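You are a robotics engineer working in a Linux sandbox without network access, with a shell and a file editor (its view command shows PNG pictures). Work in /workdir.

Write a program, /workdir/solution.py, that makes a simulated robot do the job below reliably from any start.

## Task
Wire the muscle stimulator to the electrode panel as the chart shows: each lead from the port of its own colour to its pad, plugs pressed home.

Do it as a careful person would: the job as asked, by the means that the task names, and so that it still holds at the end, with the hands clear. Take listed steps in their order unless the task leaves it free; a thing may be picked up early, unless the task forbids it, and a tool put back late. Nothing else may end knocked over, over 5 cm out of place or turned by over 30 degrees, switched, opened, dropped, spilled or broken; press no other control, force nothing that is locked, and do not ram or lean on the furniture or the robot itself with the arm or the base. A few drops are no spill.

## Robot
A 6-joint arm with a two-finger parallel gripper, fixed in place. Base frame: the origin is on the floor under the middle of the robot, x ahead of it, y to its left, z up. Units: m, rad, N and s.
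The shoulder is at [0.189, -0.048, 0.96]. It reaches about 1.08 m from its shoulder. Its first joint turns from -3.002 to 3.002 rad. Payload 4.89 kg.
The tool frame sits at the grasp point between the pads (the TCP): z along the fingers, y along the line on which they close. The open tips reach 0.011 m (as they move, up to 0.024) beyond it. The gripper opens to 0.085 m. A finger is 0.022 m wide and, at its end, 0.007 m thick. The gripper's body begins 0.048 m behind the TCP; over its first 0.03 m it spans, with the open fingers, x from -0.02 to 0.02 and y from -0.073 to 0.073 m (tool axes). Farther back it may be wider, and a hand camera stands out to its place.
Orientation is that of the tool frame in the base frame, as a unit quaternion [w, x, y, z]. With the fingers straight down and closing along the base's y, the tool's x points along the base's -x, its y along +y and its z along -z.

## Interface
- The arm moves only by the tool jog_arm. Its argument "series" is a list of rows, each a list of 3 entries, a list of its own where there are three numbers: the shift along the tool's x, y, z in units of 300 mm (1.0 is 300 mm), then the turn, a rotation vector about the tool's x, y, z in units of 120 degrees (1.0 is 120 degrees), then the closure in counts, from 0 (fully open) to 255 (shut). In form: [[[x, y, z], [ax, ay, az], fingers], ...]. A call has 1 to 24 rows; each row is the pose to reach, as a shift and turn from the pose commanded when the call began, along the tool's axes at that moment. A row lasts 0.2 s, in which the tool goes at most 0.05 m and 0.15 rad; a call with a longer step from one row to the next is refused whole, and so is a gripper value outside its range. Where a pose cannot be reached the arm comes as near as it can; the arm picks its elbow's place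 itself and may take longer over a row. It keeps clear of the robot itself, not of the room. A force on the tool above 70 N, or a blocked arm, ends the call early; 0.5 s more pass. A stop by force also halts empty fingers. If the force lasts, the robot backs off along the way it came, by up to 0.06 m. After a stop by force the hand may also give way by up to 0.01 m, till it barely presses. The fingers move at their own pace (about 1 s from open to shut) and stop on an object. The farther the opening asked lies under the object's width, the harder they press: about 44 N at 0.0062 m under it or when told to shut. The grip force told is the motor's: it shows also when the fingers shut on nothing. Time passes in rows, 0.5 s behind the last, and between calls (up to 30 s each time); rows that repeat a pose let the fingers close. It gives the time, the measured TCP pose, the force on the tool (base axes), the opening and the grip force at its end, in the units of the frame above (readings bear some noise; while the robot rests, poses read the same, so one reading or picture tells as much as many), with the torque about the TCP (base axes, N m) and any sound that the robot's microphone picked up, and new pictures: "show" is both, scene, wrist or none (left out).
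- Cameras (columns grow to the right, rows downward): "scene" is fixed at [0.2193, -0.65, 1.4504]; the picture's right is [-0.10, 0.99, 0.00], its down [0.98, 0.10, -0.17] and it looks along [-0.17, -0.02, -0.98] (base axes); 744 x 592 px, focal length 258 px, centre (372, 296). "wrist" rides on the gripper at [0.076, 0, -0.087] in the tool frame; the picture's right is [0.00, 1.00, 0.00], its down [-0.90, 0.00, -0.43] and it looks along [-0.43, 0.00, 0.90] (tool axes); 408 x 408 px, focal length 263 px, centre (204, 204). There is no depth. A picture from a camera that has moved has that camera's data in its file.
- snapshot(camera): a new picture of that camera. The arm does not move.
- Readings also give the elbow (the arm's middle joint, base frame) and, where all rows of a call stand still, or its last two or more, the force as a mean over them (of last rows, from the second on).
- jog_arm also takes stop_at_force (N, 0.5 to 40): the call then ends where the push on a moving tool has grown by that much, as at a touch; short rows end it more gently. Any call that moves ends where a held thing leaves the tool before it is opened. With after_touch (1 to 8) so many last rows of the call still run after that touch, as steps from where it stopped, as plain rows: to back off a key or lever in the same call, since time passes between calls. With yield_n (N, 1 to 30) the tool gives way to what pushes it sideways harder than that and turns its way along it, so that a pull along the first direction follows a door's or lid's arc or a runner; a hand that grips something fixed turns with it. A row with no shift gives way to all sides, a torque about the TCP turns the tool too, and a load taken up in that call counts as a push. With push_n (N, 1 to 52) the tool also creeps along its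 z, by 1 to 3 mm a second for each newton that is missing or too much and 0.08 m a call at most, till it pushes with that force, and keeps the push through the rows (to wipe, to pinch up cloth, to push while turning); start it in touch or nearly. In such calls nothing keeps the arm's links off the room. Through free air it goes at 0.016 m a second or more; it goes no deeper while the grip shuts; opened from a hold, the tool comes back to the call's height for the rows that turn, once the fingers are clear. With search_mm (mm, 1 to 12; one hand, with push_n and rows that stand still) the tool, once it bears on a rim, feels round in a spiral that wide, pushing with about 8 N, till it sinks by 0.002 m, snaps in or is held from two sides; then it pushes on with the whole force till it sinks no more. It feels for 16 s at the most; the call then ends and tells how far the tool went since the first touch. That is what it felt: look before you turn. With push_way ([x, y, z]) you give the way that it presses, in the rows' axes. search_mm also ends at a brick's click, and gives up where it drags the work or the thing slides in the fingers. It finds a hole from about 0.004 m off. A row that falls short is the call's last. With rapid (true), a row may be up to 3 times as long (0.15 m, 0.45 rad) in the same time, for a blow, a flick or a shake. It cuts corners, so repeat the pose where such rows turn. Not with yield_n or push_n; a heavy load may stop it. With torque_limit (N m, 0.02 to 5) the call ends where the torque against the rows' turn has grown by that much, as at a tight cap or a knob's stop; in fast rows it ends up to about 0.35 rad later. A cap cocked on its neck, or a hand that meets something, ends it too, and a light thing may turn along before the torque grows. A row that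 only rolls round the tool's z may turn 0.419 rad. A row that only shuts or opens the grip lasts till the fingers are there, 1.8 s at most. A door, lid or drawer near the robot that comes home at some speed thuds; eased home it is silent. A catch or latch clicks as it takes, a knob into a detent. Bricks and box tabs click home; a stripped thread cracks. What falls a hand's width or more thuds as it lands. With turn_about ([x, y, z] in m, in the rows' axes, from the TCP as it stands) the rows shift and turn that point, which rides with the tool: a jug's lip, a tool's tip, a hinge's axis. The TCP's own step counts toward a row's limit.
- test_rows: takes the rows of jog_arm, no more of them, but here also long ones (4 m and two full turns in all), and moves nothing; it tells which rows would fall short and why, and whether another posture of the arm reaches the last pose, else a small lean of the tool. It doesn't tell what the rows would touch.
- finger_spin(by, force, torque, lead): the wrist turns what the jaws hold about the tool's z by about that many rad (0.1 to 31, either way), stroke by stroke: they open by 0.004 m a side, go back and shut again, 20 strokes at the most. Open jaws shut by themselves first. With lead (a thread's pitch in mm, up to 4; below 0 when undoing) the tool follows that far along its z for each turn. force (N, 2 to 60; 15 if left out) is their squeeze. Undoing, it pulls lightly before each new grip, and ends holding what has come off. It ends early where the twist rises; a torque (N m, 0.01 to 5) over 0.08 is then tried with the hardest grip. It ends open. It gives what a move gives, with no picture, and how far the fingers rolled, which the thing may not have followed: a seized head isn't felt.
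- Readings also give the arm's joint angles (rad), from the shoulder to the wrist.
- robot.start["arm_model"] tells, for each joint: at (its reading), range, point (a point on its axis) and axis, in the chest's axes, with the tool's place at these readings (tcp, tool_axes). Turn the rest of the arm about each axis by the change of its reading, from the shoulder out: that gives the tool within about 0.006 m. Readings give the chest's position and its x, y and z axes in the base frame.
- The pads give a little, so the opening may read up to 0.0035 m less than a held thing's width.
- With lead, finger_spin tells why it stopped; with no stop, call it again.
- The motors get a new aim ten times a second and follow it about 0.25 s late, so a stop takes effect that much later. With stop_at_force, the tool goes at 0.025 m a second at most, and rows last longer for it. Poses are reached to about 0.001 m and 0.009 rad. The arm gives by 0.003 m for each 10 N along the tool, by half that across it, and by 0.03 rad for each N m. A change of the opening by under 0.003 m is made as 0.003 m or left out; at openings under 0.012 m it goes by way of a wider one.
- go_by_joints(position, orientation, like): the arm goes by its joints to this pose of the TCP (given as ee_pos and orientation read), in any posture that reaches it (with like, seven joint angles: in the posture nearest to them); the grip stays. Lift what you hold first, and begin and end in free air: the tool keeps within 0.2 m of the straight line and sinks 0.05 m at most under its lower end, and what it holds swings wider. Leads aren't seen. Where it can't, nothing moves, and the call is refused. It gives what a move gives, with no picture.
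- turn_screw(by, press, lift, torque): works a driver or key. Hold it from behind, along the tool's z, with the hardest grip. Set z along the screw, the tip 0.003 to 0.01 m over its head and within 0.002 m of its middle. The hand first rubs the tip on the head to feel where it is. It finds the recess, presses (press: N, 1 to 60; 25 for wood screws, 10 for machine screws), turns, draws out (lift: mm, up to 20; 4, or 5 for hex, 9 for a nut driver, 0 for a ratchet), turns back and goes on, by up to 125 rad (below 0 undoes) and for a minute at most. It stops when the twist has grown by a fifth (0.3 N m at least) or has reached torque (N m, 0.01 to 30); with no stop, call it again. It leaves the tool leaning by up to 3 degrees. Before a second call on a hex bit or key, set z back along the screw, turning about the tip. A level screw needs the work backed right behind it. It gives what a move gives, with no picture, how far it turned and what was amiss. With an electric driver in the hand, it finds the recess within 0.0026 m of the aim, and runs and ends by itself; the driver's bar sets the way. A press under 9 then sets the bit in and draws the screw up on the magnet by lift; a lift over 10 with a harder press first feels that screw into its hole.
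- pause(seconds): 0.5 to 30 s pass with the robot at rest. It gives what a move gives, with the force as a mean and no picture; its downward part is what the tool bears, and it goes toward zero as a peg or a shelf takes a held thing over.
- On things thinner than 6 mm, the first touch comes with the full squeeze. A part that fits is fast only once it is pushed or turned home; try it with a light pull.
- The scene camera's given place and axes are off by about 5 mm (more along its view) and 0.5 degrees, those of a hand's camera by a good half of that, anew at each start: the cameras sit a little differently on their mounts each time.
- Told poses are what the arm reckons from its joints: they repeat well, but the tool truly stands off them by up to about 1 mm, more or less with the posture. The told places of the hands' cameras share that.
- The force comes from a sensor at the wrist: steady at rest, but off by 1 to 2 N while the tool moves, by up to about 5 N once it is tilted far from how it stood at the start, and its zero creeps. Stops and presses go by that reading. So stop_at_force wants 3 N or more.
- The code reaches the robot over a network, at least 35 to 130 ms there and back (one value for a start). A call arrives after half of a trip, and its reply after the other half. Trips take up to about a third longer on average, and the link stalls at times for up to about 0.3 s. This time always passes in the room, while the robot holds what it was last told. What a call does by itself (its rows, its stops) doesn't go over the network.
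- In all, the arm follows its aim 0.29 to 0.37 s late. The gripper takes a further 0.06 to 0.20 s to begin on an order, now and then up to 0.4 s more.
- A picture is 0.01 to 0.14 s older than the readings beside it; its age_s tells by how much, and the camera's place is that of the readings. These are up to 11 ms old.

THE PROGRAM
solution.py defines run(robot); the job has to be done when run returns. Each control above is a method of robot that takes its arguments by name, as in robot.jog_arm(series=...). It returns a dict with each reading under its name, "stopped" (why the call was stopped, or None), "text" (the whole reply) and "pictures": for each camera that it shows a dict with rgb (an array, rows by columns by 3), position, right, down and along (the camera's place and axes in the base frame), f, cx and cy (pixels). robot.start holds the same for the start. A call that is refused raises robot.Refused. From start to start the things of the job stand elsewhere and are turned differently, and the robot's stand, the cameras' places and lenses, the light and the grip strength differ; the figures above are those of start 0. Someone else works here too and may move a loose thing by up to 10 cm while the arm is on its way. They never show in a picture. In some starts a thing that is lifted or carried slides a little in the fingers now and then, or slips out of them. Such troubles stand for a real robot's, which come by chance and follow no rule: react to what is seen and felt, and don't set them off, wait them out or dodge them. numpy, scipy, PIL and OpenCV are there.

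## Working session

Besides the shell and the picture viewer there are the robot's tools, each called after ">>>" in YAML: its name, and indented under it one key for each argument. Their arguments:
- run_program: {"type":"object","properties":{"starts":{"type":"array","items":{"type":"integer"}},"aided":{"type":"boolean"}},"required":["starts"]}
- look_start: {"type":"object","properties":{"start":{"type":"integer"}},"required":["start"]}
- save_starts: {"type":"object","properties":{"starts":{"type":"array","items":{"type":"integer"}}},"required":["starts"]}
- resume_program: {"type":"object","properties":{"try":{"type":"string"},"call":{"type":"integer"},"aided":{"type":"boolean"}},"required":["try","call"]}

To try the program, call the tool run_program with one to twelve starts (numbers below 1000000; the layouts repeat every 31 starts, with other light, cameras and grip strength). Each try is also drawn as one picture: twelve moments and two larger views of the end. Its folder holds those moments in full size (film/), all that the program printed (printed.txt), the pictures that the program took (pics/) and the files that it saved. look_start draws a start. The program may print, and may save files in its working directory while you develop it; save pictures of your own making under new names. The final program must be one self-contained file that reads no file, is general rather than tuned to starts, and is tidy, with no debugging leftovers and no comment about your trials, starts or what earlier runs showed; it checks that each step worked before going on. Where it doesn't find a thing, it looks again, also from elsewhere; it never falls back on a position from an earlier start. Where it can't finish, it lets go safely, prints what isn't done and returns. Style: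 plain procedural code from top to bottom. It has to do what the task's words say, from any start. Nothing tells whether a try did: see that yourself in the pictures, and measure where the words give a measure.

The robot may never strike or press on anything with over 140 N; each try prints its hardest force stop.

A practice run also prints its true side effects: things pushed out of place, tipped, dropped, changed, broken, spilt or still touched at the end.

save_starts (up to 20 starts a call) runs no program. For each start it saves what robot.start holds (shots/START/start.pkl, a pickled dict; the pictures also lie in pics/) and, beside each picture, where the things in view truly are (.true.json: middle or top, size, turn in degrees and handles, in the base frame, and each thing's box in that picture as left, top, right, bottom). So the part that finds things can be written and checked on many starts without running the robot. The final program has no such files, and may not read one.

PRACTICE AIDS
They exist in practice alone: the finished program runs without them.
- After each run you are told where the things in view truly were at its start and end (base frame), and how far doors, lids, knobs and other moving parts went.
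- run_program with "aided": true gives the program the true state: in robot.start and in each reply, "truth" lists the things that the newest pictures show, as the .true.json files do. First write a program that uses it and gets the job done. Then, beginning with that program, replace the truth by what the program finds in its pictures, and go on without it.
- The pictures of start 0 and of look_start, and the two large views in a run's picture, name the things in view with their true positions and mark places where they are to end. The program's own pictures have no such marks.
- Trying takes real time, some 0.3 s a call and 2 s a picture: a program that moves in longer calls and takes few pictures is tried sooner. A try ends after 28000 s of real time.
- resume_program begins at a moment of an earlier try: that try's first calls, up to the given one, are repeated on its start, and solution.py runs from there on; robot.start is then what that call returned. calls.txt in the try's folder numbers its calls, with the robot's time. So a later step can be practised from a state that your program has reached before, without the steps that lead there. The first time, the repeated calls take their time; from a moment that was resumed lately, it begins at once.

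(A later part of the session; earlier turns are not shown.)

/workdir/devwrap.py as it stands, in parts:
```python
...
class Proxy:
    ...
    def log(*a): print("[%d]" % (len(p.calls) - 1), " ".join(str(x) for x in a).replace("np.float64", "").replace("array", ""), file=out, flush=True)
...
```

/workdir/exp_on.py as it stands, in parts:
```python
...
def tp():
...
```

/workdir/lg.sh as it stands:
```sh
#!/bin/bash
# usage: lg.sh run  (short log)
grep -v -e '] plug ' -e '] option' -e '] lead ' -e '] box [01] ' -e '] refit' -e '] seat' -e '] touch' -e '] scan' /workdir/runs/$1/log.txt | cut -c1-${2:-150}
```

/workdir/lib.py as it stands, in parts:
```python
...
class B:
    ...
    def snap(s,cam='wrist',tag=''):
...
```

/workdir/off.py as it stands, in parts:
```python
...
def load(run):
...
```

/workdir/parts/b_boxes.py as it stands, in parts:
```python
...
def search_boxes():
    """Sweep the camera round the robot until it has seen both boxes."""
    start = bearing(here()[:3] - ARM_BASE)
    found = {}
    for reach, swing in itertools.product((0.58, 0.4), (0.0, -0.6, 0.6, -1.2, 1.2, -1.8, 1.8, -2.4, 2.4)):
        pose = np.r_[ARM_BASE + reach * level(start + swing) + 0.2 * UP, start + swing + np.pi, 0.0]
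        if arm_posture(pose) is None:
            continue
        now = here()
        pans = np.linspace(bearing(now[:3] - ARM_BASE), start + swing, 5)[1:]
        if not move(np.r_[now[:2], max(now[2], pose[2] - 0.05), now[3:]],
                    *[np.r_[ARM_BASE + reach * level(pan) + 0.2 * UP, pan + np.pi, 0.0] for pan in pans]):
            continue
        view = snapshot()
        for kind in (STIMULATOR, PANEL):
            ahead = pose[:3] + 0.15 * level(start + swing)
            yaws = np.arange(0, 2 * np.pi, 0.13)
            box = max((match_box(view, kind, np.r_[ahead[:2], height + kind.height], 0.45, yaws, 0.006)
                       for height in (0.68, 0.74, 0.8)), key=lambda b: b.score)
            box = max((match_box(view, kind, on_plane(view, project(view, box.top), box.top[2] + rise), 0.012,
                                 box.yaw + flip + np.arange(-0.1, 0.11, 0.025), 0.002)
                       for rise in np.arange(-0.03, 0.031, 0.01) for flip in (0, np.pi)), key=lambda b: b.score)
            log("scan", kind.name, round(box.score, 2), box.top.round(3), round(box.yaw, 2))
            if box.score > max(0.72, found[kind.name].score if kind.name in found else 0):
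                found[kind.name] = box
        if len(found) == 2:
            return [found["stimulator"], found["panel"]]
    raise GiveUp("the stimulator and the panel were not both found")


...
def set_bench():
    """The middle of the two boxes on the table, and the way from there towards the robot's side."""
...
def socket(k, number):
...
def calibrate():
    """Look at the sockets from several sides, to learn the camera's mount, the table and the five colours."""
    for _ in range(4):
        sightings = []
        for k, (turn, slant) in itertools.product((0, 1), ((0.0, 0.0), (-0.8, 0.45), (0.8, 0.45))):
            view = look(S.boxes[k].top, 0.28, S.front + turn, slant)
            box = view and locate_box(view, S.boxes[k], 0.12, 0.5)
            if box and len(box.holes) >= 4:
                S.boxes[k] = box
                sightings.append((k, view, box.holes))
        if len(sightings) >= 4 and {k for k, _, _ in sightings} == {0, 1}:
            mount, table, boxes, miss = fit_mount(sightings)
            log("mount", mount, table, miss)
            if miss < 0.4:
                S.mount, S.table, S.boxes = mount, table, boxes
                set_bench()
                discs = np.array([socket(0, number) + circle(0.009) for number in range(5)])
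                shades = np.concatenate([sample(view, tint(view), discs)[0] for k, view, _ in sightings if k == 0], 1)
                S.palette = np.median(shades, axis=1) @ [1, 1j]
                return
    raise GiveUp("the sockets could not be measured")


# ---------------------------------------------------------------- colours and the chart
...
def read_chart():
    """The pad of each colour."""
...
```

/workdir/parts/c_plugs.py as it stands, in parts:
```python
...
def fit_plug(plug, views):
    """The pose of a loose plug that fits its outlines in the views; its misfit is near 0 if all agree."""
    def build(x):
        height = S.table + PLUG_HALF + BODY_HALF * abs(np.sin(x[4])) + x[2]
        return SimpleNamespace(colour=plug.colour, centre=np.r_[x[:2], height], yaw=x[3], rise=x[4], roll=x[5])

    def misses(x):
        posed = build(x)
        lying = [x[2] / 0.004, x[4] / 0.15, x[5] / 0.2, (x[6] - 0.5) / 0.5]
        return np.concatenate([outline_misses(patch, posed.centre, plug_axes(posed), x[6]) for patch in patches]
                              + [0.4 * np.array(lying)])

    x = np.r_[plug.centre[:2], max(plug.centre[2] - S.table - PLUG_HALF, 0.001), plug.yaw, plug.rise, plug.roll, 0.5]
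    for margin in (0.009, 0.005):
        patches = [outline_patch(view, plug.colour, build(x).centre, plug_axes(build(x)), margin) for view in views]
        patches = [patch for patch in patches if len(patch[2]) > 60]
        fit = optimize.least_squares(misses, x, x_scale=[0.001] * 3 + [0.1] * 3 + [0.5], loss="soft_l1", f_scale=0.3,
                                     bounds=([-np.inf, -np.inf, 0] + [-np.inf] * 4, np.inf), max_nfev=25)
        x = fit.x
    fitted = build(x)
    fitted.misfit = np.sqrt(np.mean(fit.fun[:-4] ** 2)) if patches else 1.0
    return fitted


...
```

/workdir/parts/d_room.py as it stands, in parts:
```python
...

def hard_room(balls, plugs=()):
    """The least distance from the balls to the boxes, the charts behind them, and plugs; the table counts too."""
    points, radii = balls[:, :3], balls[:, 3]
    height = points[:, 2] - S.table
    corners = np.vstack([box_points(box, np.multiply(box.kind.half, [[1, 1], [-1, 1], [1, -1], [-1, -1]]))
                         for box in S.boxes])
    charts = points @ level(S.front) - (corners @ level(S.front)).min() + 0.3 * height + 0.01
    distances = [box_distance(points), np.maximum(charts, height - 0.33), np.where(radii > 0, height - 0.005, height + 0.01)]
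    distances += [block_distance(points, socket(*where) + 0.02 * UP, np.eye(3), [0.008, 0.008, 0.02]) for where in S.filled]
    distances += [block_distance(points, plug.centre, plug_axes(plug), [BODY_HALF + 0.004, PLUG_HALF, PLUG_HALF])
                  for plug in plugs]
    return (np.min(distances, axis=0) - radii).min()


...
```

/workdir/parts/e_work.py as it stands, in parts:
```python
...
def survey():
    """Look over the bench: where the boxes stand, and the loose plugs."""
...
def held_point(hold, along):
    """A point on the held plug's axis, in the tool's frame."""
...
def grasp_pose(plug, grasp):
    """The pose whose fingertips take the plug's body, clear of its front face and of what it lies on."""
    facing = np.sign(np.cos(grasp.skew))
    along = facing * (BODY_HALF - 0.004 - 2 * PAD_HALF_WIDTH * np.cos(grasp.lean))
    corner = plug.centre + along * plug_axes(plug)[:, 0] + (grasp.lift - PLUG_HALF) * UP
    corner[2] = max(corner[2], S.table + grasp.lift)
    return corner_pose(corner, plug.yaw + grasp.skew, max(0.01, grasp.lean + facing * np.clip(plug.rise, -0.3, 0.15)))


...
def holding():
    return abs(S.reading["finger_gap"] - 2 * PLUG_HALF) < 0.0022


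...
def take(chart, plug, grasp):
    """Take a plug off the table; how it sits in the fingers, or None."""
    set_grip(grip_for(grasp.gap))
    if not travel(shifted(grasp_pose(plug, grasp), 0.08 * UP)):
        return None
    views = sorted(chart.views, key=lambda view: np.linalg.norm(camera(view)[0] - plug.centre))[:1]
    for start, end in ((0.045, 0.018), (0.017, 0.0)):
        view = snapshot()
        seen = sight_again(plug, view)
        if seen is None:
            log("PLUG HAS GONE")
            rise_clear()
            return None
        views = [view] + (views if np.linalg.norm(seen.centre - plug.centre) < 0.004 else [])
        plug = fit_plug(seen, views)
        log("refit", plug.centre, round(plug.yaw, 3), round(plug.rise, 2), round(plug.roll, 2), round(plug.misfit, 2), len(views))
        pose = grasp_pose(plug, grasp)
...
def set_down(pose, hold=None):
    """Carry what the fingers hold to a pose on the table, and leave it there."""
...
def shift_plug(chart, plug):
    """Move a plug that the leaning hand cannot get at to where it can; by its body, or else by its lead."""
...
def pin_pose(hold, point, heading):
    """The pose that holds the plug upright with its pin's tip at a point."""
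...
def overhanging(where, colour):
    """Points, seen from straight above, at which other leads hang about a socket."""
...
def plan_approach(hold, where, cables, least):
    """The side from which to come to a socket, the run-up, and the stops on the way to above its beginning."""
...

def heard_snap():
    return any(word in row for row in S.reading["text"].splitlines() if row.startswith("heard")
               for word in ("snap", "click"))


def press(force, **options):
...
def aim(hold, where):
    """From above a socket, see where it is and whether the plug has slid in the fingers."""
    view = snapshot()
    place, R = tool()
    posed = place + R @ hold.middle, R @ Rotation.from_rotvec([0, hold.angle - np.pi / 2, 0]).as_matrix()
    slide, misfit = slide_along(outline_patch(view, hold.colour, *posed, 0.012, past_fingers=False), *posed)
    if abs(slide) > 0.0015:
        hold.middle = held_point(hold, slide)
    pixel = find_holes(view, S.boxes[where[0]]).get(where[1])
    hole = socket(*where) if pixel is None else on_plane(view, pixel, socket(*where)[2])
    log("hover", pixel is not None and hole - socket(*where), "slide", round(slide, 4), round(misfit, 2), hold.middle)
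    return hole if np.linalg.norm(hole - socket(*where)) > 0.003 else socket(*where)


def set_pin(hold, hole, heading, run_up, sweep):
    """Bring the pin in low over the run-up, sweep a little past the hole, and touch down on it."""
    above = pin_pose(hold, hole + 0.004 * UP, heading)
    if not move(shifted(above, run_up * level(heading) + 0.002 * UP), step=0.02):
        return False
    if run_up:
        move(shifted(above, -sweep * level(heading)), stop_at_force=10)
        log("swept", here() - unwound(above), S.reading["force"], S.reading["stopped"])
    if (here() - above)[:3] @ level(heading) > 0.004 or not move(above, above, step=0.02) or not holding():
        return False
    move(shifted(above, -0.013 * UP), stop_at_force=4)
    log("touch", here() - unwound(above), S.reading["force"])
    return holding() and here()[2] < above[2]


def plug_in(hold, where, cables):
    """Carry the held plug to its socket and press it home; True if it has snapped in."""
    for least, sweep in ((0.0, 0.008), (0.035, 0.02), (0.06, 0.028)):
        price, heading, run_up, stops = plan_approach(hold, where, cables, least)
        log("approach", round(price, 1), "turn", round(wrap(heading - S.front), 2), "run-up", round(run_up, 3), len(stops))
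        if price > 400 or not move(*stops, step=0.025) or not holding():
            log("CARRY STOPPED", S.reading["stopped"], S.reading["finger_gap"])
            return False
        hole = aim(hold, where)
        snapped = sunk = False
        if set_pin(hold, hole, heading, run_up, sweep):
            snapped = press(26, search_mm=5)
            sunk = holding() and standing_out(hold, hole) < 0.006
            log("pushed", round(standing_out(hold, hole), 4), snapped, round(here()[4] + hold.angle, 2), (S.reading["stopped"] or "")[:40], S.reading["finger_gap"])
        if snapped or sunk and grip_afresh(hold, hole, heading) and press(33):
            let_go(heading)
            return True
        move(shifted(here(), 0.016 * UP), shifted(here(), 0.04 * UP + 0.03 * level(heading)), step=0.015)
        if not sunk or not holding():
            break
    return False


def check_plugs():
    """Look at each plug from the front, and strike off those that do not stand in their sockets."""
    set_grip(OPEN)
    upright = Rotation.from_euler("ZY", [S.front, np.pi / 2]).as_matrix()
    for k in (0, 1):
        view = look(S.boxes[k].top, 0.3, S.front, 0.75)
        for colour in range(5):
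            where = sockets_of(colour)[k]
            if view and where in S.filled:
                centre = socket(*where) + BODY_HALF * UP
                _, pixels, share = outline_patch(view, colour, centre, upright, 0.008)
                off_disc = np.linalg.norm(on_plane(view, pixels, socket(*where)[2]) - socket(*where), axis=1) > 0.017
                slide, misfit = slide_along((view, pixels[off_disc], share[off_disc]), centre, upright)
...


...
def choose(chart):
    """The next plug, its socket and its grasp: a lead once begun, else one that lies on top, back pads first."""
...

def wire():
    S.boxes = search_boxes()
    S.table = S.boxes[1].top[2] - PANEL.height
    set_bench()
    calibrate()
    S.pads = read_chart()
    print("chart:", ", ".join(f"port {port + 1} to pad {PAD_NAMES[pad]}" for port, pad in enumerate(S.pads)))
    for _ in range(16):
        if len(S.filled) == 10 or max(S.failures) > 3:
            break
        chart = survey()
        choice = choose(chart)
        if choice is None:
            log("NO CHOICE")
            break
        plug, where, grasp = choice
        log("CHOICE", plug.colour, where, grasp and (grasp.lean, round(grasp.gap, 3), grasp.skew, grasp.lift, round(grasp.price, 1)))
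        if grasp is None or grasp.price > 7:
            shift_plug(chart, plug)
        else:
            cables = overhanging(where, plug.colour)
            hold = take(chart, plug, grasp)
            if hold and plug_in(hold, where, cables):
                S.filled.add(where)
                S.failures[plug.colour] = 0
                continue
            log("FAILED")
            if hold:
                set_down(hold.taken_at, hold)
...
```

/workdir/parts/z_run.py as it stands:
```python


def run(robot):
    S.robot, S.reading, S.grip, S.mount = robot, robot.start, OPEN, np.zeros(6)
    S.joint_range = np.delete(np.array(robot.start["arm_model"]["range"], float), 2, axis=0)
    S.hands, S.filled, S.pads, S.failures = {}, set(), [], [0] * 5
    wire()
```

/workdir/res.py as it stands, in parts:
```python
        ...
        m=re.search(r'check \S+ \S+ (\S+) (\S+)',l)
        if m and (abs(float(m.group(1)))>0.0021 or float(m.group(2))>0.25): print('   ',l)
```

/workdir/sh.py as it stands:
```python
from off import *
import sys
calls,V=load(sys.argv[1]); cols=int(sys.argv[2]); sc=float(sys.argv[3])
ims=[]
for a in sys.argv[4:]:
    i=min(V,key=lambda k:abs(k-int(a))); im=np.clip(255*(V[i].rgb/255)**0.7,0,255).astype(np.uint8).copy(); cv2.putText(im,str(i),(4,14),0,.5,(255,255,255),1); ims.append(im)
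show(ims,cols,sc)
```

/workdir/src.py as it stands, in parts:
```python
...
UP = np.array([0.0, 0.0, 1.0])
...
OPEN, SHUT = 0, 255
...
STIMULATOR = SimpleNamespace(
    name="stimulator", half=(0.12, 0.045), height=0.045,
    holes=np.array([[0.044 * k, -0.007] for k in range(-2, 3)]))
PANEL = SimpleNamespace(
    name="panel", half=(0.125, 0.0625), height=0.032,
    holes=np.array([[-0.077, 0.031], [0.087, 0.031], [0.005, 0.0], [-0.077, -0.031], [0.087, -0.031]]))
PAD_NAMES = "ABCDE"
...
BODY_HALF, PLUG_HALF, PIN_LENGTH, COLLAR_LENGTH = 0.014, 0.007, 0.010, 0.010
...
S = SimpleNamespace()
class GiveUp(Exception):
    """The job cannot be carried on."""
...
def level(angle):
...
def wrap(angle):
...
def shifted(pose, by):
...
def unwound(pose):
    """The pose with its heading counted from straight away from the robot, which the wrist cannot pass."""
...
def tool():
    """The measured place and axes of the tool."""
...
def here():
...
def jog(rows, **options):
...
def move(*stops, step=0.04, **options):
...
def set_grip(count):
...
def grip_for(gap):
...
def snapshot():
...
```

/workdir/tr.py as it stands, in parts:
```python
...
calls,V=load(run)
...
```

```bash
cd /workdir && rm exp_on.py && python3 - <<'E'
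p='parts/e_work.py'; s=open(p).read()
a=s.index("def heard_snap"); b=s.index("def aim")
s=s[:a]+'''def press(force):
    """Push straight down with a force; True if a plug is heard to snap."""
    reply = jog([[[0, 0, 0], [0, 0, 0], SHUT]] * 4, push_n=force, push_way=list(tool()[1].T @ -UP))
    return any(row.startswith("heard") and ("snap" in row or "click" in row) for row in reply["text"].splitlines())


def draw_up(by):
    move(shifted(here(), by * UP), step=0.02)


def standing_out(hold, hole):
    """How far the held plug is from home, by the place of the fingers."""
    place, R = tool()
    return (place + R @ hold.middle - hole)[2] - BODY_HALF


def let_go(heading):
    """Ease off, open beside the standing plug and draw back from it."""
    press(2)
    set_grip(grip_for(0.023))
    pose = here()
    move(shifted(pose, 0.025 * level(heading) + 0.02 * UP), shifted(pose, 0.1 * level(heading) + 0.04 * UP), step=0.025)


def grip_afresh(hold, hole, heading):
    """Take a new grip on a plug that stands part way in its socket; False if a light pull shows that it does not."""
    press(2)
    draw_up(0.003)
    log("pull", S.reading["force"])
    if S.reading["force"][2] > -2.5:
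        return False
    hold.middle, hold.angle = np.array([-0.003, 0.0, 0.027]), np.pi / 4
    set_grip(grip_for(0.025))
    move(pin_pose(hold, hole - (PIN_LENGTH - 0.004) * UP, heading), stop_at_force=8)
    set_grip(SHUT)
    log("AFRESH", S.reading["finger_gap"])
    return holding()


'''+s[b:]
a=s.index("def set_pin"); b=s.index("def check_plugs")
s=s[:a]+'''def come_in(hold, hole, heading, run_up, sweep):
    """Bring the pin in low over the run-up, and sweep a little past the hole."""
    above = pin_pose(hold, hole + 0.004 * UP, heading)
    if not move(shifted(above, run_up * level(heading) + 0.002 * UP), step=0.02):
        return False
    if run_up:
        move(shifted(above, -sweep * level(heading)), stop_at_force=10)
        log("swept", here() - unwound(above), S.reading["force"], S.reading["stopped"])
    return (here() - above)[:3] @ level(heading) < 0.004


def probe(hold, hole, heading):
    """Try the pin on and about the hole with light, straight pushes; True once it sinks in."""
    flat = PIN_LENGTH
    for count, (ahead, aside) in enumerate([(0, 0), (3, 0), (-3, 0), (0, 2.5), (0, -2.5), (6, 0), (-6, 0), (9, 0), (-9, 0)]):
        spot = hole + 0.001 * (ahead * level(heading) + aside * level(heading + np.pi / 2))
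        above = pin_pose(hold, spot + (flat - PIN_LENGTH + 0.003) * UP, heading)
        if not move(above, above, step=0.02) or not holding():
            return False
        press(14)
        out = standing_out(hold, hole)
        log("probe", ahead, aside, round(out, 4), S.reading["force"])
        if out < flat - 0.0027:
            return holding()
        flat = out if count == 0 else min(flat, out)
        draw_up(0.009)
    return False


def plug_in(hold, where, cables):
    """Carry the held plug to its socket and press it home; True if it has snapped in."""
    for least, sweep in ((0.0, 0.008), (0.035, 0.02), (0.06, 0.028)):
        price, heading, run_up, stops = plan_approach(hold, where, cables, least)
        log("approach", round(price, 1), "turn", round(wrap(heading - S.front), 2), "run-up", round(run_up, 3), len(stops))
        if price > 400 or not move(*stops, step=0.025) or not holding():
            log("CARRY STOPPED", S.reading["stopped"], S.reading["finger_gap"])
            return False
        hole = aim(hold, where)
        if hole is None:
            return False
        seated = False
        if come_in(hold, hole, heading, run_up, sweep) and probe(hold, hole, heading):
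            snapped = press(28)
            log("pushed", round(standing_out(hold, hole), 4), snapped, S.reading["force"], S.reading["finger_gap"])
            seated = snapped or grip_afresh(hold, hole, heading)
            if snapped or seated and press(34):
                let_go(heading)
                return True
        draw_up(0.022)
        move(shifted(here(), 0.025 * UP + 0.03 * level(heading)), step=0.02)
        if not seated or not holding():
            break
    return False


'''+s[b:]
s=s.replace('''    if abs(slide) > 0.0015:
        hold.middle = held_point(hold, slide)
    pixel''','''    hold.middle = held_point(hold, slide - 0.0007 if abs(slide - 0.0007) > 0.0012 else 0.0)
    pixel''')
s=s.replace('''    return hole if np.linalg.norm(hole - socket(*where)) > 0.003 else socket(*where)''','''    if not -0.003 < slide < 0.008 or misfit > 0.26:
        return None
    return hole if np.linalg.norm(hole - socket(*where)) > 0.0025 else socket(*where)''')
s=s.replace("return abs(S.reading[\"finger_gap\"] - 2 * PLUG_HALF) < 0.0022","return abs(S.reading[\"finger_gap\"] - 2 * PLUG_HALF) < 0.0013")
s=s.replace("corner[2] = max(corner[2], S.table + grasp.lift)","corner[2] = max(corner[2], ground(corner) + grasp.lift)")
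a=s.index("def wire():")
s=s[:a]+'''def wire():
    for _ in range(16):
        if len(S.filled) == 10 or max(S.failures) > 5:
            break
        chart = survey()
        choice = choose(chart)
        if choice is None:
            log("NO CHOICE")
            break
        plug, where, grasp = choice
        log("CHOICE", plug.colour, where, grasp and (grasp.lean, round(grasp.gap, 3), grasp.skew, grasp.lift, round(grasp.price, 1)))
        if grasp is None or grasp.price > 7 or S.failures[plug.colour] % 3 == 2:
            shift_plug(chart, plug)
        else:
            cables = overhanging(where, plug.colour)
            hold = take(chart, plug, grasp)
            if hold and plug_in(hold, where, cables):
                S.filled.add(where)
                S.failures[plug.colour] = 0
                continue
            log("FAILED")
            if hold:
                set_down(hold.taken_at, hold)
        S.failures[plug.colour] += 1
    check_plugs()
    log("FILLED", len(S.filled))
'''
open(p,'w').write(s)

p='parts/z_run.py'; s=open(p).read()
s=s.replace("    wire()\n",'''    find_bench()
    S.pads = read_chart()
    print("chart:", ", ".join(f"port {port + 1} to pad {PAD_NAMES[pad]}" for port, pad in enumerate(S.pads)))
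    wire()
''')
open(p,'w').write(s)

p='parts/b_boxes.py'; s=open(p).read()
s=s.replace('''    """Sweep the camera round the robot until it has seen both boxes."""''','''    """Sweep the camera round the robot, and yield both boxes whenever it has seen one of them better."""''')
s=s.replace('''        view = snapshot()
        for kind in (STIMULATOR, PANEL):''','''        view, better = snapshot(), False
        for kind in (STIMULATOR, PANEL):''')
s=s.replace('''            if box.score > max(0.72, found[kind.name].score if kind.name in found else 0):
                found[kind.name] = box
        if len(found) == 2:
            return [found["stimulator"], found["panel"]]
    raise GiveUp("the stimulator and the panel were not both found")
''','''            if box.score > (found[kind.name].score - 0.03 if kind.name in found else 0.58):
                found[kind.name], better = box, True
        if better and len(found) == 2 and np.linalg.norm(found["stimulator"].top - found["panel"].top) < 0.5:
            yield [found["stimulator"], found["panel"]]
''')
s=s.replace('''    """Look at the sockets from several sides, to learn the camera's mount, the table and the five colours."""
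    for _ in range(4):''','''    """Look at the sockets from several sides, to learn the camera's mount, the table and the five colours."""
    for _ in range(2):''')
s=s.replace('''                return
    raise GiveUp("the sockets could not be measured")
''','''                return True
    return False


def find_bench():
    for S.boxes in search_boxes():
        S.table = max(box.top[2] - box.kind.height for box in S.boxes)
        set_bench()
        if calibrate():
            return
    raise GiveUp("the stimulator and the panel were not found")
''')
open(p,'w').write(s)

p='parts/d_room.py'; s=open(p).read()
s=s.replace("+ 0.3 * height + 0.01","+ 0.45 * height + 0.025")
s=s.replace('''def hard_room(''','''def ground(point):
    """The height of what a thing at this point would lie on."""
    tops = [box.top[2] for box in S.boxes if point[2] > box.top[2] - 0.01
            and (abs([(point - box.top) @ level(box.yaw + turn) for turn in (0, np.pi / 2)] / np.array(box.kind.half)) < 1).all()]
    return max(tops, default=S.table)


def hard_room(''')
open(p,'w').write(s)

p='parts/c_plugs.py'; s=open(p).read()
s=s.replace('''    def build(x):
        height = S.table + PLUG_HALF''','''    def build(x):
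        height = floor + PLUG_HALF''')
s=s.replace('''    x = np.r_[plug.centre[:2], max(plug.centre[2] - S.table - PLUG_HALF, 0.001)''','''    floor = ground(plug.centre)
    x = np.r_[plug.centre[:2], max(plug.centre[2] - floor - PLUG_HALF, 0.001)''')
open(p,'w').write(s)
E
sed -i 's/pushed \\S+ False/pushed \\S+ False|probe [^0]|probe 0 [^0]|pull/; s/|travel/|travel [0-9][0-9]/' res.py; sed -i "s/>0.0021 or float(m.group(2))>0.25/>0.0041 or float(m.group(2))>0.25/" res.py; ./build.sh
```

```text
(no output)
```

>>> run_program:
  starts: [0,10,1,2]
  aided: true

```text
start 0: the program ran to its end; ended at 450 s after 258 calls; force stops 1, the hardest at 94 N; side effects: none; picture: runs/013_start0/film.png
truly, at the start (base frame, m): blue lead middle [0.328, -0.389, 0.743]; blue plug middle [0.359, -0.169, 0.747], turned -127.0 degrees; blue plug middle [0.275, -0.608, 0.747], turned -154.0 degrees; yellow lead middle [0.349, -0.573, 0.743]; yellow plug middle [0.282, -0.351, 0.747], turned -90.0 degrees; yellow plug middle [0.403, -0.798, 0.747], turned -19.0 degrees; green lead middle [0.318, -0.471, 0.745]; green plug middle [0.31, -0.241, 0.747], turned -51.0 degrees; green plug middle [0.341, -0.701, 0.747], turned -57.0 degrees; orange lead middle [0.394, -0.477, 0.743]; orange plug middle [0.393, -0.245, 0.747], turned -108.0 degrees; orange plug middle [0.395, -0.708, 0.747], turned -93.0 degrees; red lead middle [0.435, -0.485, 0.743]; red plug middle [0.435, -0.253, 0.747], turned -98.0 degrees; red plug middle [0.435, -0.717, 0.747], turned -106.0 degrees
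truly, at the end (base frame, m): blue lead middle [0.328, -0.389, 0.743]; blue plug middle [0.359, -0.169, 0.747], turned -109.0 degrees; blue plug middle [0.275, -0.608, 0.747], turned -153.0 degrees; yellow lead middle [0.318, -0.576, 0.745]; yellow plug middle [0.383, -0.79, 0.747], turned -61.0 degrees; green lead middle [0.309, -0.472, 0.745]; green plug middle [0.31, -0.241, 0.747], turned 55.0 degrees; green plug middle [0.335, -0.699, 0.747], turned 168.0 degrees; orange lead middle [0.507, -0.574, 0.8]; orange plug middle [0.54, -0.442, 0.799], turned 0.0 degrees; red lead middle [0.435, -0.485, 0.743]; red plug middle [0.435, -0.717, 0.747], turned -179.0 degrees; back electrode panel middle [0.541, -0.638, 0.756], turned -96.0 degrees; green mailer left inner wall middle [0.391, -0.886, 0.741], turned to 0.0 degrees (shut 90.0, open 0.0); wiring chart middle [0.765, -0.556, 0.873], turned -95.0 degrees; green mailer left wall top middle [0.391, -0.92, 0.741], turned to 0.0 degrees (shut 90.0, open 0.0)
truly, parts that move: green mailer left inner wall turns from 90 (shut) to 0 (open) degrees: 0 at the start, 0 to 0 on the way, 0 at the end; green mailer left wall top turns from 90 (shut) to 0 (open) degrees: 0 at the start, 0 to 0 on the way, 0 at the end

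start 10: the program ran to its end; ended at 622 s after 381 calls; force stops 0; side effects: none; picture: runs/013_start10/film.png
truly, at the start (base frame, m): blue lead middle [0.544, -0.285, 0.743]; blue plug middle [0.776, -0.284, 0.747], turned -158.0 degrees; blue plug middle [0.313, -0.285, 0.747], turned 159.0 degrees; yellow lead middle [0.683, -0.328, 0.743]; yellow plug middle [0.914, -0.325, 0.747], turned 161.0 degrees; yellow plug middle [0.451, -0.332, 0.747], turned 179.0 degrees; green lead middle [0.611, -0.359, 0.743]; green plug middle [0.843, -0.361, 0.747], turned -150.0 degrees; green plug middle [0.379, -0.358, 0.747], turned 167.0 degrees; orange lead middle [0.677, -0.436, 0.744]; orange plug middle [0.902, -0.488, 0.747], turned 172.0 degrees; orange plug middle [0.449, -0.402, 0.747], turned 160.0 degrees; red lead middle [0.601, -0.413, 0.743]; red plug middle [0.819, -0.426, 0.747], turned -158.0 degrees; red plug middle [0.382, -0.427, 0.747], turned -133.0 degrees; back electrode panel middle [0.453, -0.526, 0.756], turned 176.0 degrees
truly, at the end (base frame, m): blue lead middle [0.522, -0.538, 0.85]; blue plug middle [0.693, -0.504, 0.799], turned -93.0 degrees; blue plug middle [0.369, -0.489, 0.786], turned 87.0 degrees; yellow lead middle [0.634, -0.602, 0.86]; yellow plug middle [0.737, -0.507, 0.799], turned -92.0 degrees; yellow plug middle [0.528, -0.564, 0.788], turned 98.0 degrees; green lead middle [0.668, -0.509, 0.826]; green plug middle [0.824, -0.515, 0.799], turned -92.0 degrees; green plug middle [0.533, -0.501, 0.79], turned 87.0 degrees; orange lead middle [0.535, -0.515, 0.802]; orange plug middle [0.649, -0.5, 0.8], turned -93.0 degrees; orange plug middle [0.365, -0.551, 0.786], turned -92.0 degrees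; red lead middle [0.612, -0.559, 0.853]; red plug middle [0.781, -0.511, 0.799], turned -93.0 degrees; red plug middle [0.448, -0.527, 0.786], turned 77.0 degrees; back electrode panel middle [0.453, -0.526, 0.756], turned 176.0 degrees
truly, parts that move: green mailer left inner wall turns from 90 (shut) to 0 (open) degrees: 0 at the start, 0 to 0 on the way, 0 at the end

start 1: the program ran to its end; ended at 510 s after 311 calls; force stops 0; side effects: none; picture: runs/013_start1/film.png
truly, at the start (base frame, m): blue lead middle [0.641, -0.274, 0.743]; blue plug middle [0.872, -0.274, 0.747], turned -158.0 degrees; blue plug middle [0.409, -0.273, 0.747], turned 159.0 degrees; yellow lead middle [0.634, -0.308, 0.743]; yellow plug middle [0.866, -0.308, 0.747], turned 160.0 degrees; yellow plug middle [0.402, -0.307, 0.747], turned 178.0 degrees; green lead middle [0.522, -0.371, 0.743]; green plug middle [0.754, -0.362, 0.747], turned -148.0 degrees; green plug middle [0.291, -0.38, 0.747], turned 170.0 degrees; orange lead middle [0.685, -0.385, 0.743]; orange plug middle [0.917, -0.374, 0.747], turned 163.0 degrees; orange plug middle [0.454, -0.396, 0.747], turned -179.0 degrees; red lead middle [0.59, -0.429, 0.743]; red plug middle [0.822, -0.427, 0.747], turned 173.0 degrees; red plug middle [0.358, -0.432, 0.747], turned 164.0 degrees; back electrode panel middle [0.466, -0.523, 0.756], turned -178.0 degrees
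truly, at the end (base frame, m): blue lead middle [0.528, -0.548, 0.856]; blue plug middle [0.696, -0.517, 0.799], turned -92.0 degrees; blue plug middle [0.378, -0.496, 0.786], turned 88.0 degrees; yellow lead middle [0.634, -0.607, 0.85]; yellow plug middle [0.74, -0.521, 0.799], turned -91.0 degrees; yellow plug middle [0.544, -0.552, 0.786], turned 88.0 degrees; green lead middle [0.672, -0.519, 0.827]; green plug middle [0.827, -0.53, 0.799], turned -92.0 degrees; green plug middle [0.542, -0.49, 0.786], turned 87.0 degrees; orange lead middle [0.535, -0.561, 0.827]; orange plug middle [0.653, -0.511, 0.799], turned -91.0 degrees; orange plug middle [0.38, -0.557, 0.786], turned 179.0 degrees; red lead middle [0.615, -0.568, 0.853]; red plug middle [0.784, -0.526, 0.799], turned -93.0 degrees; red plug middle [0.461, -0.524, 0.786], turned 75.0 degrees; back electrode panel middle [0.466, -0.523, 0.756], turned -178.0 degrees

start 2: the program ran to its end; ended at 614 s after 359 calls; force stops 0; side effects: none; picture: runs/013_start2/film.png
truly, at the start (base frame, m): blue lead middle [0.266, -0.501, 0.743]; blue plug middle [0.262, -0.269, 0.747], turned -67.0 degrees; blue plug middle [0.269, -0.732, 0.747], turned -111.0 degrees; yellow lead middle [0.322, -0.483, 0.743]; yellow plug middle [0.325, -0.251, 0.747], turned -111.0 degrees; yellow plug middle [0.319, -0.714, 0.747], turned -93.0 degrees; green lead middle [0.428, -0.441, 0.744]; green plug middle [0.446, -0.21, 0.747], turned 163.0 degrees; green plug middle [0.405, -0.671, 0.747], turned -26.0 degrees; orange lead middle [0.426, -0.565, 0.743]; orange plug middle [0.445, -0.335, 0.747], turned -86.0 degrees; orange plug middle [0.394, -0.794, 0.747], turned -101.0 degrees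; red lead middle [0.417, -0.495, 0.743]; red plug middle [0.397, -0.265, 0.747], turned -178.0 degrees; red plug middle [0.436, -0.726, 0.747], turned -17.0 degrees; black thumb nut middle [0.415, -0.143, 0.747], turned 90.0 degrees
truly, at the end (base frame, m): blue lead middle [0.575, -0.583, 0.829]; blue plug middle [0.552, -0.416, 0.8], turned 2.0 degrees; blue plug middle [0.518, -0.743, 0.787], turned -177.0 degrees; yellow lead middle [0.628, -0.479, 0.822]; yellow plug middle [0.55, -0.372, 0.799], turned 3.0 degrees; yellow plug middle [0.561, -0.573, 0.786], turned -178.0 degrees; green lead middle [0.576, -0.448, 0.848]; green plug middle [0.547, -0.284, 0.799], turned 2.0 degrees; green plug middle [0.5, -0.581, 0.787], turned 179.0 degrees; orange lead middle [0.559, -0.592, 0.852]; orange plug middle [0.581, -0.737, 0.786], turned 115.0 degrees; orange plug middle [0.554, -0.46, 0.799], turned -177.0 degrees; red lead middle [0.584, -0.501, 0.852]; red plug middle [0.549, -0.328, 0.799], turned 2.0 degrees; red plug middle [0.541, -0.659, 0.786], turned 171.0 degrees; back electrode panel middle [0.54, -0.654, 0.756], turned -83.0 degrees
truly, parts that move: green mailer left inner wall turns from 90 (shut) to 0 (open) degrees: 0 at the start, 0 to 0 on the way, 0 at the end; green mailer left front ear turns from 90 (shut) to 0 (open) degrees: -0 at the start, -0 to -0 on the way, -0 at the end
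```

```bash
cd /workdir; python3 res.py 013; ./lg.sh 013_start10 | grep -A8 -e 'CHOICE 0 (1' -e 'CHOICE 2 (1' | grep -v CHOICE | head -30; grep check runs/013_start10/log.txt | tr '\n' ' '
```

```text
013_start0 [258] real time 400 cpu 31 | run-ups 0.0 0.0 0.0 0.0
    [73] probe 3 0 0.0099 [-0.3, 5.5, 13.3]
    [76] probe -3 0 0.0095 [-2.3, 5.0, 14.1]
    [79] probe 0 2.5 0.0097 [-0.5, 2.7, 13.0]
    [82] probe 0 -2.5 0.0095 [-0.5, 4.1, 14.4]
    [85] probe 6 0 0.0072 [-0.6, 3.9, 9.3]
    [88] probe -6 0 0.0095 [-0.3, 3.2, 13.5]
    [91] probe 9 0 0.0068 [0.6, 3.8, 12.6]
    [94] probe -9 0 0.0091 [-0.5, 3.5, 14.3]
    [97] FAILED
    [130] probe 3 0 0.0072 [-3.3, 6.5, 9.4]
    [133] probe -3 0 0.0096 [-0.4, 3.9, 13.2]
    [136] probe 0 2.5 0.0099 [0.7, 4.7, 13.4]
    [139] probe 0 -2.5 0.0098 [-0.3, 4.4, 14.4]
    [142] probe 6 0 0.0066 [2.4, 3.0, 10.4]
    [145] probe -6 0 0.0092 [-2.6, 4.3, 13.6]
    [148] probe 9 0 0.0096 [0.2, 5.0, 13.3]
    [151] probe -9 0 0.0091 [0.0, 4.3, 13.4]
    [154] FAILED
    [168] shift namespace(lean=0.01, gap=(0.027000000000000003), skew=3.141592653589793, lift=0.0052, price=(1.5000000000000018))
    [168] pinch 1.1 [ 0.413  -0.6764  0.7665  7.4747  0.3   ]
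    [175] pinched [ 0.0005  0.0002  0.0002 -0.0042 -0.0016] 0.0024
    [176] place [-0.0878  0.0612 -0.0001  0.1443  0.    ]
    [201] FAILED
    [226] FAILED
    [241] shift namespace(lean=0.01, gap=(0.027), skew=0.0, lift=0.0052, price=(1.5))
    [241] pinch 0.0 [ 0.4095 -0.6761  0.7643  1.9939  0.    ]
    [248] pinched [ 0.0001  0.0001  0.0038 -0.0045  0.0006] 0.002
    [249] place [-0.0403  0.0296 -0.0048  0.      0.    ]
    [258] FILLED 1
013_start1 [311] real time 440 cpu 38 | run-ups 0.0 0.0 0.0 0.0 0.0 0.0 0.0 0.0 0.0 0.0
    [100] probe 3 0 0.0051 [-2.1, 3.1, 11.9]
    [309] check (0, 3) 0.0075 0.27
013_start2 [359] real time 521 cpu 47 | run-ups 0.0 0.0 0.0 0.0 0.0 0.0 0.0 0.0 0.0 0.0
    [285] PLUG HAS GONE
    [286] FAILED
    [296] shift namespace(lean=0.01, gap=(0.021), skew=0.0, lift=0.0022, price=(3.449889139989689))
    [306] place [-0.04   -0.0013 -0.0001  0.      0.    ]
    [319] shift namespace(lean=0.01, gap=(0.027000000000000003), skew=3.141592653589793, lift=0.0022, price=(1.83697019872103e-15))
    [319] pinch 0.0 [ 0.2302 -0.8001  0.7643  4.5557  0.    ]
    [359] check (1, 3) 0.003 0.27
013_start10 [381] real time 553 cpu 44 | run-ups 0.0 0.0 0.0 0.0 0.0 0.0 0.0 0.0 0.005 0.0 0.015
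    [25] shift namespace(lean=0.35, gap=(0.03296007992385184), skew=0.2, lift=0.0022, price=(8.057380020017465))
    [35] place [ 0.0308  0.0188 -0.0012  0.      0.    ]
    [67] probe 3 0 0.0057 [-2.9, -1.0, 9.7]
    [151] pushed -0.0015 False [-2.2, -0.2, 17.6] 0.0136
    [153] pull [-0.3, -1.9, -3.0]
    [156] AFRESH 0.014
    [188] pushed 0.0006 False [-3.8, -0.2, 20.9] 0.0136
    [190] pull [-1.9, -3.9, -1.1]
    [192] FAILED
    [284] probe 3 0 0.0051 [-5.3, 0.1, 10.0]
[144] gap 0.0136 28.2 [-0.4, 1.6, 0.8]
[145] approach 7.0 turn 0.2 run-up 0.0 2
[147] hover False slide 0.002 0.12 [-0.0033  0.      0.0273]
[150] probe 0 0 0.0059 [-1.4, -1.8, 11.4]
[151] pushed -0.0015 False [-2.2, -0.2, 17.6] 0.0136
[153] pull [-0.3, -1.9, -3.0]
[156] AFRESH 0.014
--
[354] travel 1.4 3
[365] gap 0.0136 28.1 [-0.8, 2.0, 0.7]
[366] approach 1.5 turn 0.0 run-up 0.015 2
[368] hover False slide 0.0015 0.14 [-0.0039  0.      0.0249]
[370] swept [-0.0001 -0.0083  0.      0.0007 -0.004 ] [-0.2, -0.9, -0.8] None
[372] probe 0 0 0.0068 [-4.1, -1.0, 8.6]
[373] pushed 0.0012 True [-2.6, 2.0, 20.9] 0.0136
[379] check (0, 0) 0.002 0.18
[379] check (0, 0) 0.002 0.18 [379] check (0, 1) 0.0025 0.15 [379] check (0, 2) 0.0035 0.2 [379] check (0, 3) 0.002 0.12 [379] check (0, 4) 0.0015 0.23 [381] check (1, 3) -0.0015 0.21 [381] check (1, 2) 0.0015 0.12 [381] check (1, 0) -0.0005 0.15 [381] check (1, 4) -0.0005 0.17 [381] check (1, 1) 0.0015 0.18 
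```

```bash
cd /workdir && python3 tr.py 013_start10 370 377 green | cut -c1-210; python3 tr.py 013_start10 149 160 yellow | cut -c1-210; python3 tr.py 013_start10 186 191 red | cut -c1-210; grep -n "force" runs/013_start0/calls.txt | head -3; python3 - <<'E'
import pickle
c=pickle.load(open('/workdir/runs/013_start0/calls.pkl','rb'))
print([(i,x[2]['stopped'][:90]) for i,x in enumerate(c) if x[2].get('stopped') and 'as was asked' not in x[2]['stopped']])
E
grep -e refit -e seat -e hover -e gap -e CHOICE -e STOPPED runs/013_start0/log.txt | sed -n 7,40p | cut -c1-130
```

```text
370 jog_ {'series': 2, 'stop_at_force': 10} [ 0.534 -0.49   0.815  1.532 -0.784] F [-0.2, -0.9, -0.8] gap 0.0136 ([0.533, -0.511, 0.798], 1, array([-3., -1., 27.])) [] 
371 jog_ {'series': 3} [ 0.534 -0.482  0.813  1.533 -0.782] F [-0.6, -1.9, -1.0] gap 0.0136 ([0.533, -0.503, 0.797], 1, array([-4., -1., 27.])) [] 
372 jog_ {'series': 4, 'push_n': 14} [ 0.534 -0.482  0.807  1.525 -0.788] F [-4.1, -1.0, 8.6] gap 0.0136 ([0.533, -0.502, 0.791], 2, array([-3., -0., 26.])) [] 
373 jog_ {'series': 4, 'push_n': 28} [ 0.534 -0.48   0.801  1.526 -0.803] F [-2.6, 2.0, 20.9] gap 0.0136 ([0.533, -0.501, 0.788], 1, array([-5., -0., 24.])) ['heard: snap'] 
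374 jog_ {'series': 4, 'push_n': 2} [ 0.534 -0.481  0.803  1.525 -0.782] F [-3.4, 1.3, 4.7] gap 0.0136 ([0.533, -0.501, 0.79], 0, array([-5., -0., 24.])) [] 
375 jog_ {'series': 1} [ 0.534 -0.481  0.803  1.525 -0.784] F [-0.4, -0.9, -0.6] gap 0.0237 ([0.533, -0.501, 0.79], 0, array([-5., -0., 24.])) [] 
376 jog_ {'series': 7} [ 0.538 -0.382  0.841  1.525 -0.784] F [-0.2, -1.8, -0.8] gap 0.0237 ([0.533, -0.501, 0.79], 0, array([-48.,   0., 120.])) [] 
377 jog_ {'series': 1} [ 0.538 -0.382  0.842  1.525 -0.784] F [0.0, -1.2, -0.6] gap 0.0853 ([0.533, -0.501, 0.79], 0, array([-48.,   0., 121.])) [] 
149 jog_ {'series': 3} [ 0.525 -0.542  0.814  1.732 -0.87 ] F [-0.3, -1.7, -1.1] gap 0.0136 ([0.528, -0.566, 0.798], 2, array([-4., -1., 29.])) [] 
150 jog_ {'series': 4, 'push_n': 14} [ 0.525 -0.542  0.806  1.732 -0.886] F [-1.4, -1.8, 11.4] gap 0.0136 ([0.528, -0.565, 0.791], 5, array([-3., -0., 28.])) [] 
151 jog_ {'series': 4, 'push_n': 28} [ 0.525 -0.542  0.799  1.733 -0.894] F [-2.2, -0.2, 17.6] gap 0.0136 ([0.528, -0.565, 0.791], 6, array([-9., -0., 23.])) [] 
152 jog_ {'series': 4, 'push_n': 2} [ 0.525 -0.542  0.799  1.734 -0.876] F [-0.4, -2.3, 2.2] gap 0.0136 ([0.528, -0.565, 0.791], 6, array([-9., -1., 23.])) [] 
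153 jog_ {'series': 2} [ 0.525 -0.542  0.8    1.732 -0.87 ] F [-0.3, -1.9, -3.0] gap 0.0136 ([0.528, -0.566, 0.791], 6, array([-9., -1., 24.])) [] 
154 jog_ {'series': 1} [ 0.525 -0.542  0.8    1.732 -0.87 ] F [-0.4, -1.9, -0.7] gap 0.0256 ([0.528, -0.565, 0.791], 4, array([-8., -0., 24.])) [] 
155 jog_ {'series': 2, 'stop_at_force': 8} [ 0.526 -0.543  0.807  1.733 -0.786] F [-0.4, -1.6, -0.9] gap 0.0256 ([0.528, -0.565, 0.791], 4, array([-4., -2., 27.])) [] 
156 jog_ {'series': 1} [ 0.526 -0.543  0.807  1.732 -0.785] F [-0.8, -1.5, -0.6] gap 0.014 ([0.529, -0.564, 0.791], 4, array([-4., -1., 26.])) [] 
157 jog_ {'series': 4, 'push_n': 34} [ 0.526 -0.543  0.797  1.73  -0.801] F [-3.8, -2.4, 14.1] gap 0.0136 ([0.528, -0.564, 0.788], 3, array([-9., -1., 21.])) ['heard: snap'] 
158 jog_ {'series': 4, 'push_n': 2} [ 0.526 -0.543  0.797  1.732 -0.789] F [-3.1, -2.0, 2.5] gap 0.0136 ([0.528, -0.564, 0.788], 4, array([-9., -1., 21.])) [] 
159 jog_ {'series': 1} [ 0.526 -0.543  0.797  1.732 -0.789] F [-0.3, -1.8, -0.5] gap 0.0237 ([0.528, -0.564, 0.788], 4, array([-9., -1., 21.])) [] 
160 jog_ {'series': 7} [ 0.51  -0.444  0.836  1.73  -0.788] F [-0.6, -2.3, -0.4] gap 0.0237 ([0.528, -0.564, 0.788], 3, array([-51.,  -1., 120.])) [] 
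186 jog_ {'series': 3} [ 0.783 -0.491  0.828  1.532 -0.794] F [-0.5, -1.5, -0.5] gap 0.0136 ([0.782, -0.512, 0.812], 4, array([-4., -0., 26.])) [] 
187 jog_ {'series': 4, 'push_n': 14} [ 0.782 -0.491  0.82   1.526 -0.799] F [-2.2, -0.4, 9.9] gap 0.0136 ([0.781, -0.512, 0.804], 5, array([-3., -0., 26.])) [] 
188 jog_ {'series': 4, 'push_n': 28} [ 0.782 -0.492  0.814  1.524 -0.81 ] F [-3.8, -0.2, 20.9] gap 0.0136 ([0.781, -0.513, 0.804], 6, array([-7., -0., 23.])) [] 
189 jog_ {'series': 4, 'push_n': 2} [ 0.782 -0.492  0.815  1.527 -0.794] F [-0.5, -3.7, 3.2] gap 0.0136 ([0.781, -0.513, 0.804], 7, array([-7., -0., 23.])) [] 
190 jog_ {'series': 2} [ 0.782 -0.492  0.815  1.527 -0.79 ] F [-1.9, -3.9, -1.1] gap 0.0136 ([0.781, -0.513, 0.804], 7, array([-7., -0., 23.])) [] 
191 jog_ {'series': 3} [ 0.783 -0.491  0.839  1.528 -0.789] F [-0.8, -1.0, -0.9] gap 0.0136 ([0.781, -0.512, 0.827], 6, array([-7., -1., 23.])) [] 
[(199, 'stopped in row 1: the force on the tool passed its limit at 94 N (the readings are from af')]
[32] refit [ 0.3941 -0.2439  0.7487] 1.583 0.17 -0.05 0.09 2
[35] refit [ 0.3941 -0.2441  0.7464] 1.579 0.0 -0.05 0.08 3
[38] gap 0.0136 43.5 [-0.9, -1.3, 0.7]
[38] seat [-0.006   0.      0.0268] 0.785
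[42] hover [0.0001 0.0003 0.    ] slide 0.001 0.17 [-0.006   0.      0.0268]
[54] option 0 2.8 namespace(lean=0.785, gap=(0.027), skew=0.0, lift=0.0022, price=(0.0))
[54] option 1 -1.9 namespace(lean=0.7, gap=(0.027), skew=0.0, lift=0.0022, price=(0.6800000000000006))
[54] option 2 29.9 namespace(lean=0.785, gap=(0.027), skew=0.0, lift=0.0052, price=(1.5))
[54] option 3 36.8 namespace(lean=0.785, gap=(0.027), skew=0.0, lift=0.0022, price=(0.0))
[54] option 4 -110.6 namespace(lean=0.785, gap=(0.029995002499404844), skew=-0.1, lift=0.0052, price=(2.997501249702422))
[54] CHOICE 4 (1, 1) (0.785, (0.03), -0.1, 0.0052, (3.0))
[57] refit [ 0.3964 -0.7226  0.7486] -1.451 0.1 0.07 0.08 2
[60] refit [ 0.3965 -0.7225  0.7484] -1.45 0.15 0.06 0.08 3
[63] gap 0.0136 43.7 [1.6, -0.3, -0.8]
[63] seat [-0.0051 -0.      0.027 ] 0.79
[67] hover [-0.0004  0.      0.    ] slide 0.0 0.15 [-0.0051  0.      0.027 ]
[111] option 0 2.8 namespace(lean=0.785, gap=(0.027), skew=0.0, lift=0.0022, price=(0.0))
[111] option 1 -1.9 namespace(lean=0.785, gap=(0.027), skew=0.0, lift=0.0022, price=(0.0))
[111] option 2 29.6 namespace(lean=0.785, gap=(0.027), skew=0.0, lift=0.0052, price=(1.5))
[111] option 3 36.7 namespace(lean=0.785, gap=(0.027), skew=0.0, lift=0.0022, price=(0.0))
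[111] option 4 -108.6 namespace(lean=0.785, gap=(0.027), skew=0.0, lift=0.0052, price=(1.5))
[111] CHOICE 4 (1, 1) (0.785, (0.027), 0.0, 0.0052, (1.5))
[114] refit [ 0.3952 -0.7247  0.7491] 4.561 0.01 0.08 0.1 2
[117] refit [ 0.3954 -0.7251  0.7475] 4.565 0.08 0.07 0.1 3
[120] gap 0.0139 43.8 [1.0, -0.4, -0.3]
[120] seat [-0.0051  0.      0.0264] 0.782
[124] hover [-0.0004  0.0001  0.    ] slide 0.0005 0.15 [-0.0051  0.      0.0264]
[168] option 0 2.8 namespace(lean=0.785, gap=(0.027), skew=0.0, lift=0.0022, price=(0.0))
[168] option 1 -1.9 namespace(lean=0.785, gap=(0.027), skew=0.0, lift=0.0022, price=(0.0))
[168] option 2 29.5 namespace(lean=0.785, gap=(0.027), skew=0.0, lift=0.0052, price=(1.5))
[168] option 3 36.7 namespace(lean=0.785, gap=(0.027), skew=0.0, lift=0.0022, price=(0.0))
[168] option 4 -106.6 namespace(lean=0.785, gap=(0.021), skew=0.0, lift=0.0052, price=(2.0999999999999996))
[168] CHOICE 4 (1, 1) (0.785, (0.021), 0.0, 0.0052, (2.1))
[168] shift namespace(lean=0.01, gap=(0.027000000000000003), skew=3.141592653589793, lift=0.0052, price=(1.5000000000000018))
```

```bash
cd /workdir && python3 sh.py 013_start10 3 1.2 147 368 381 352 357 379
```

```text
(no output)
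```

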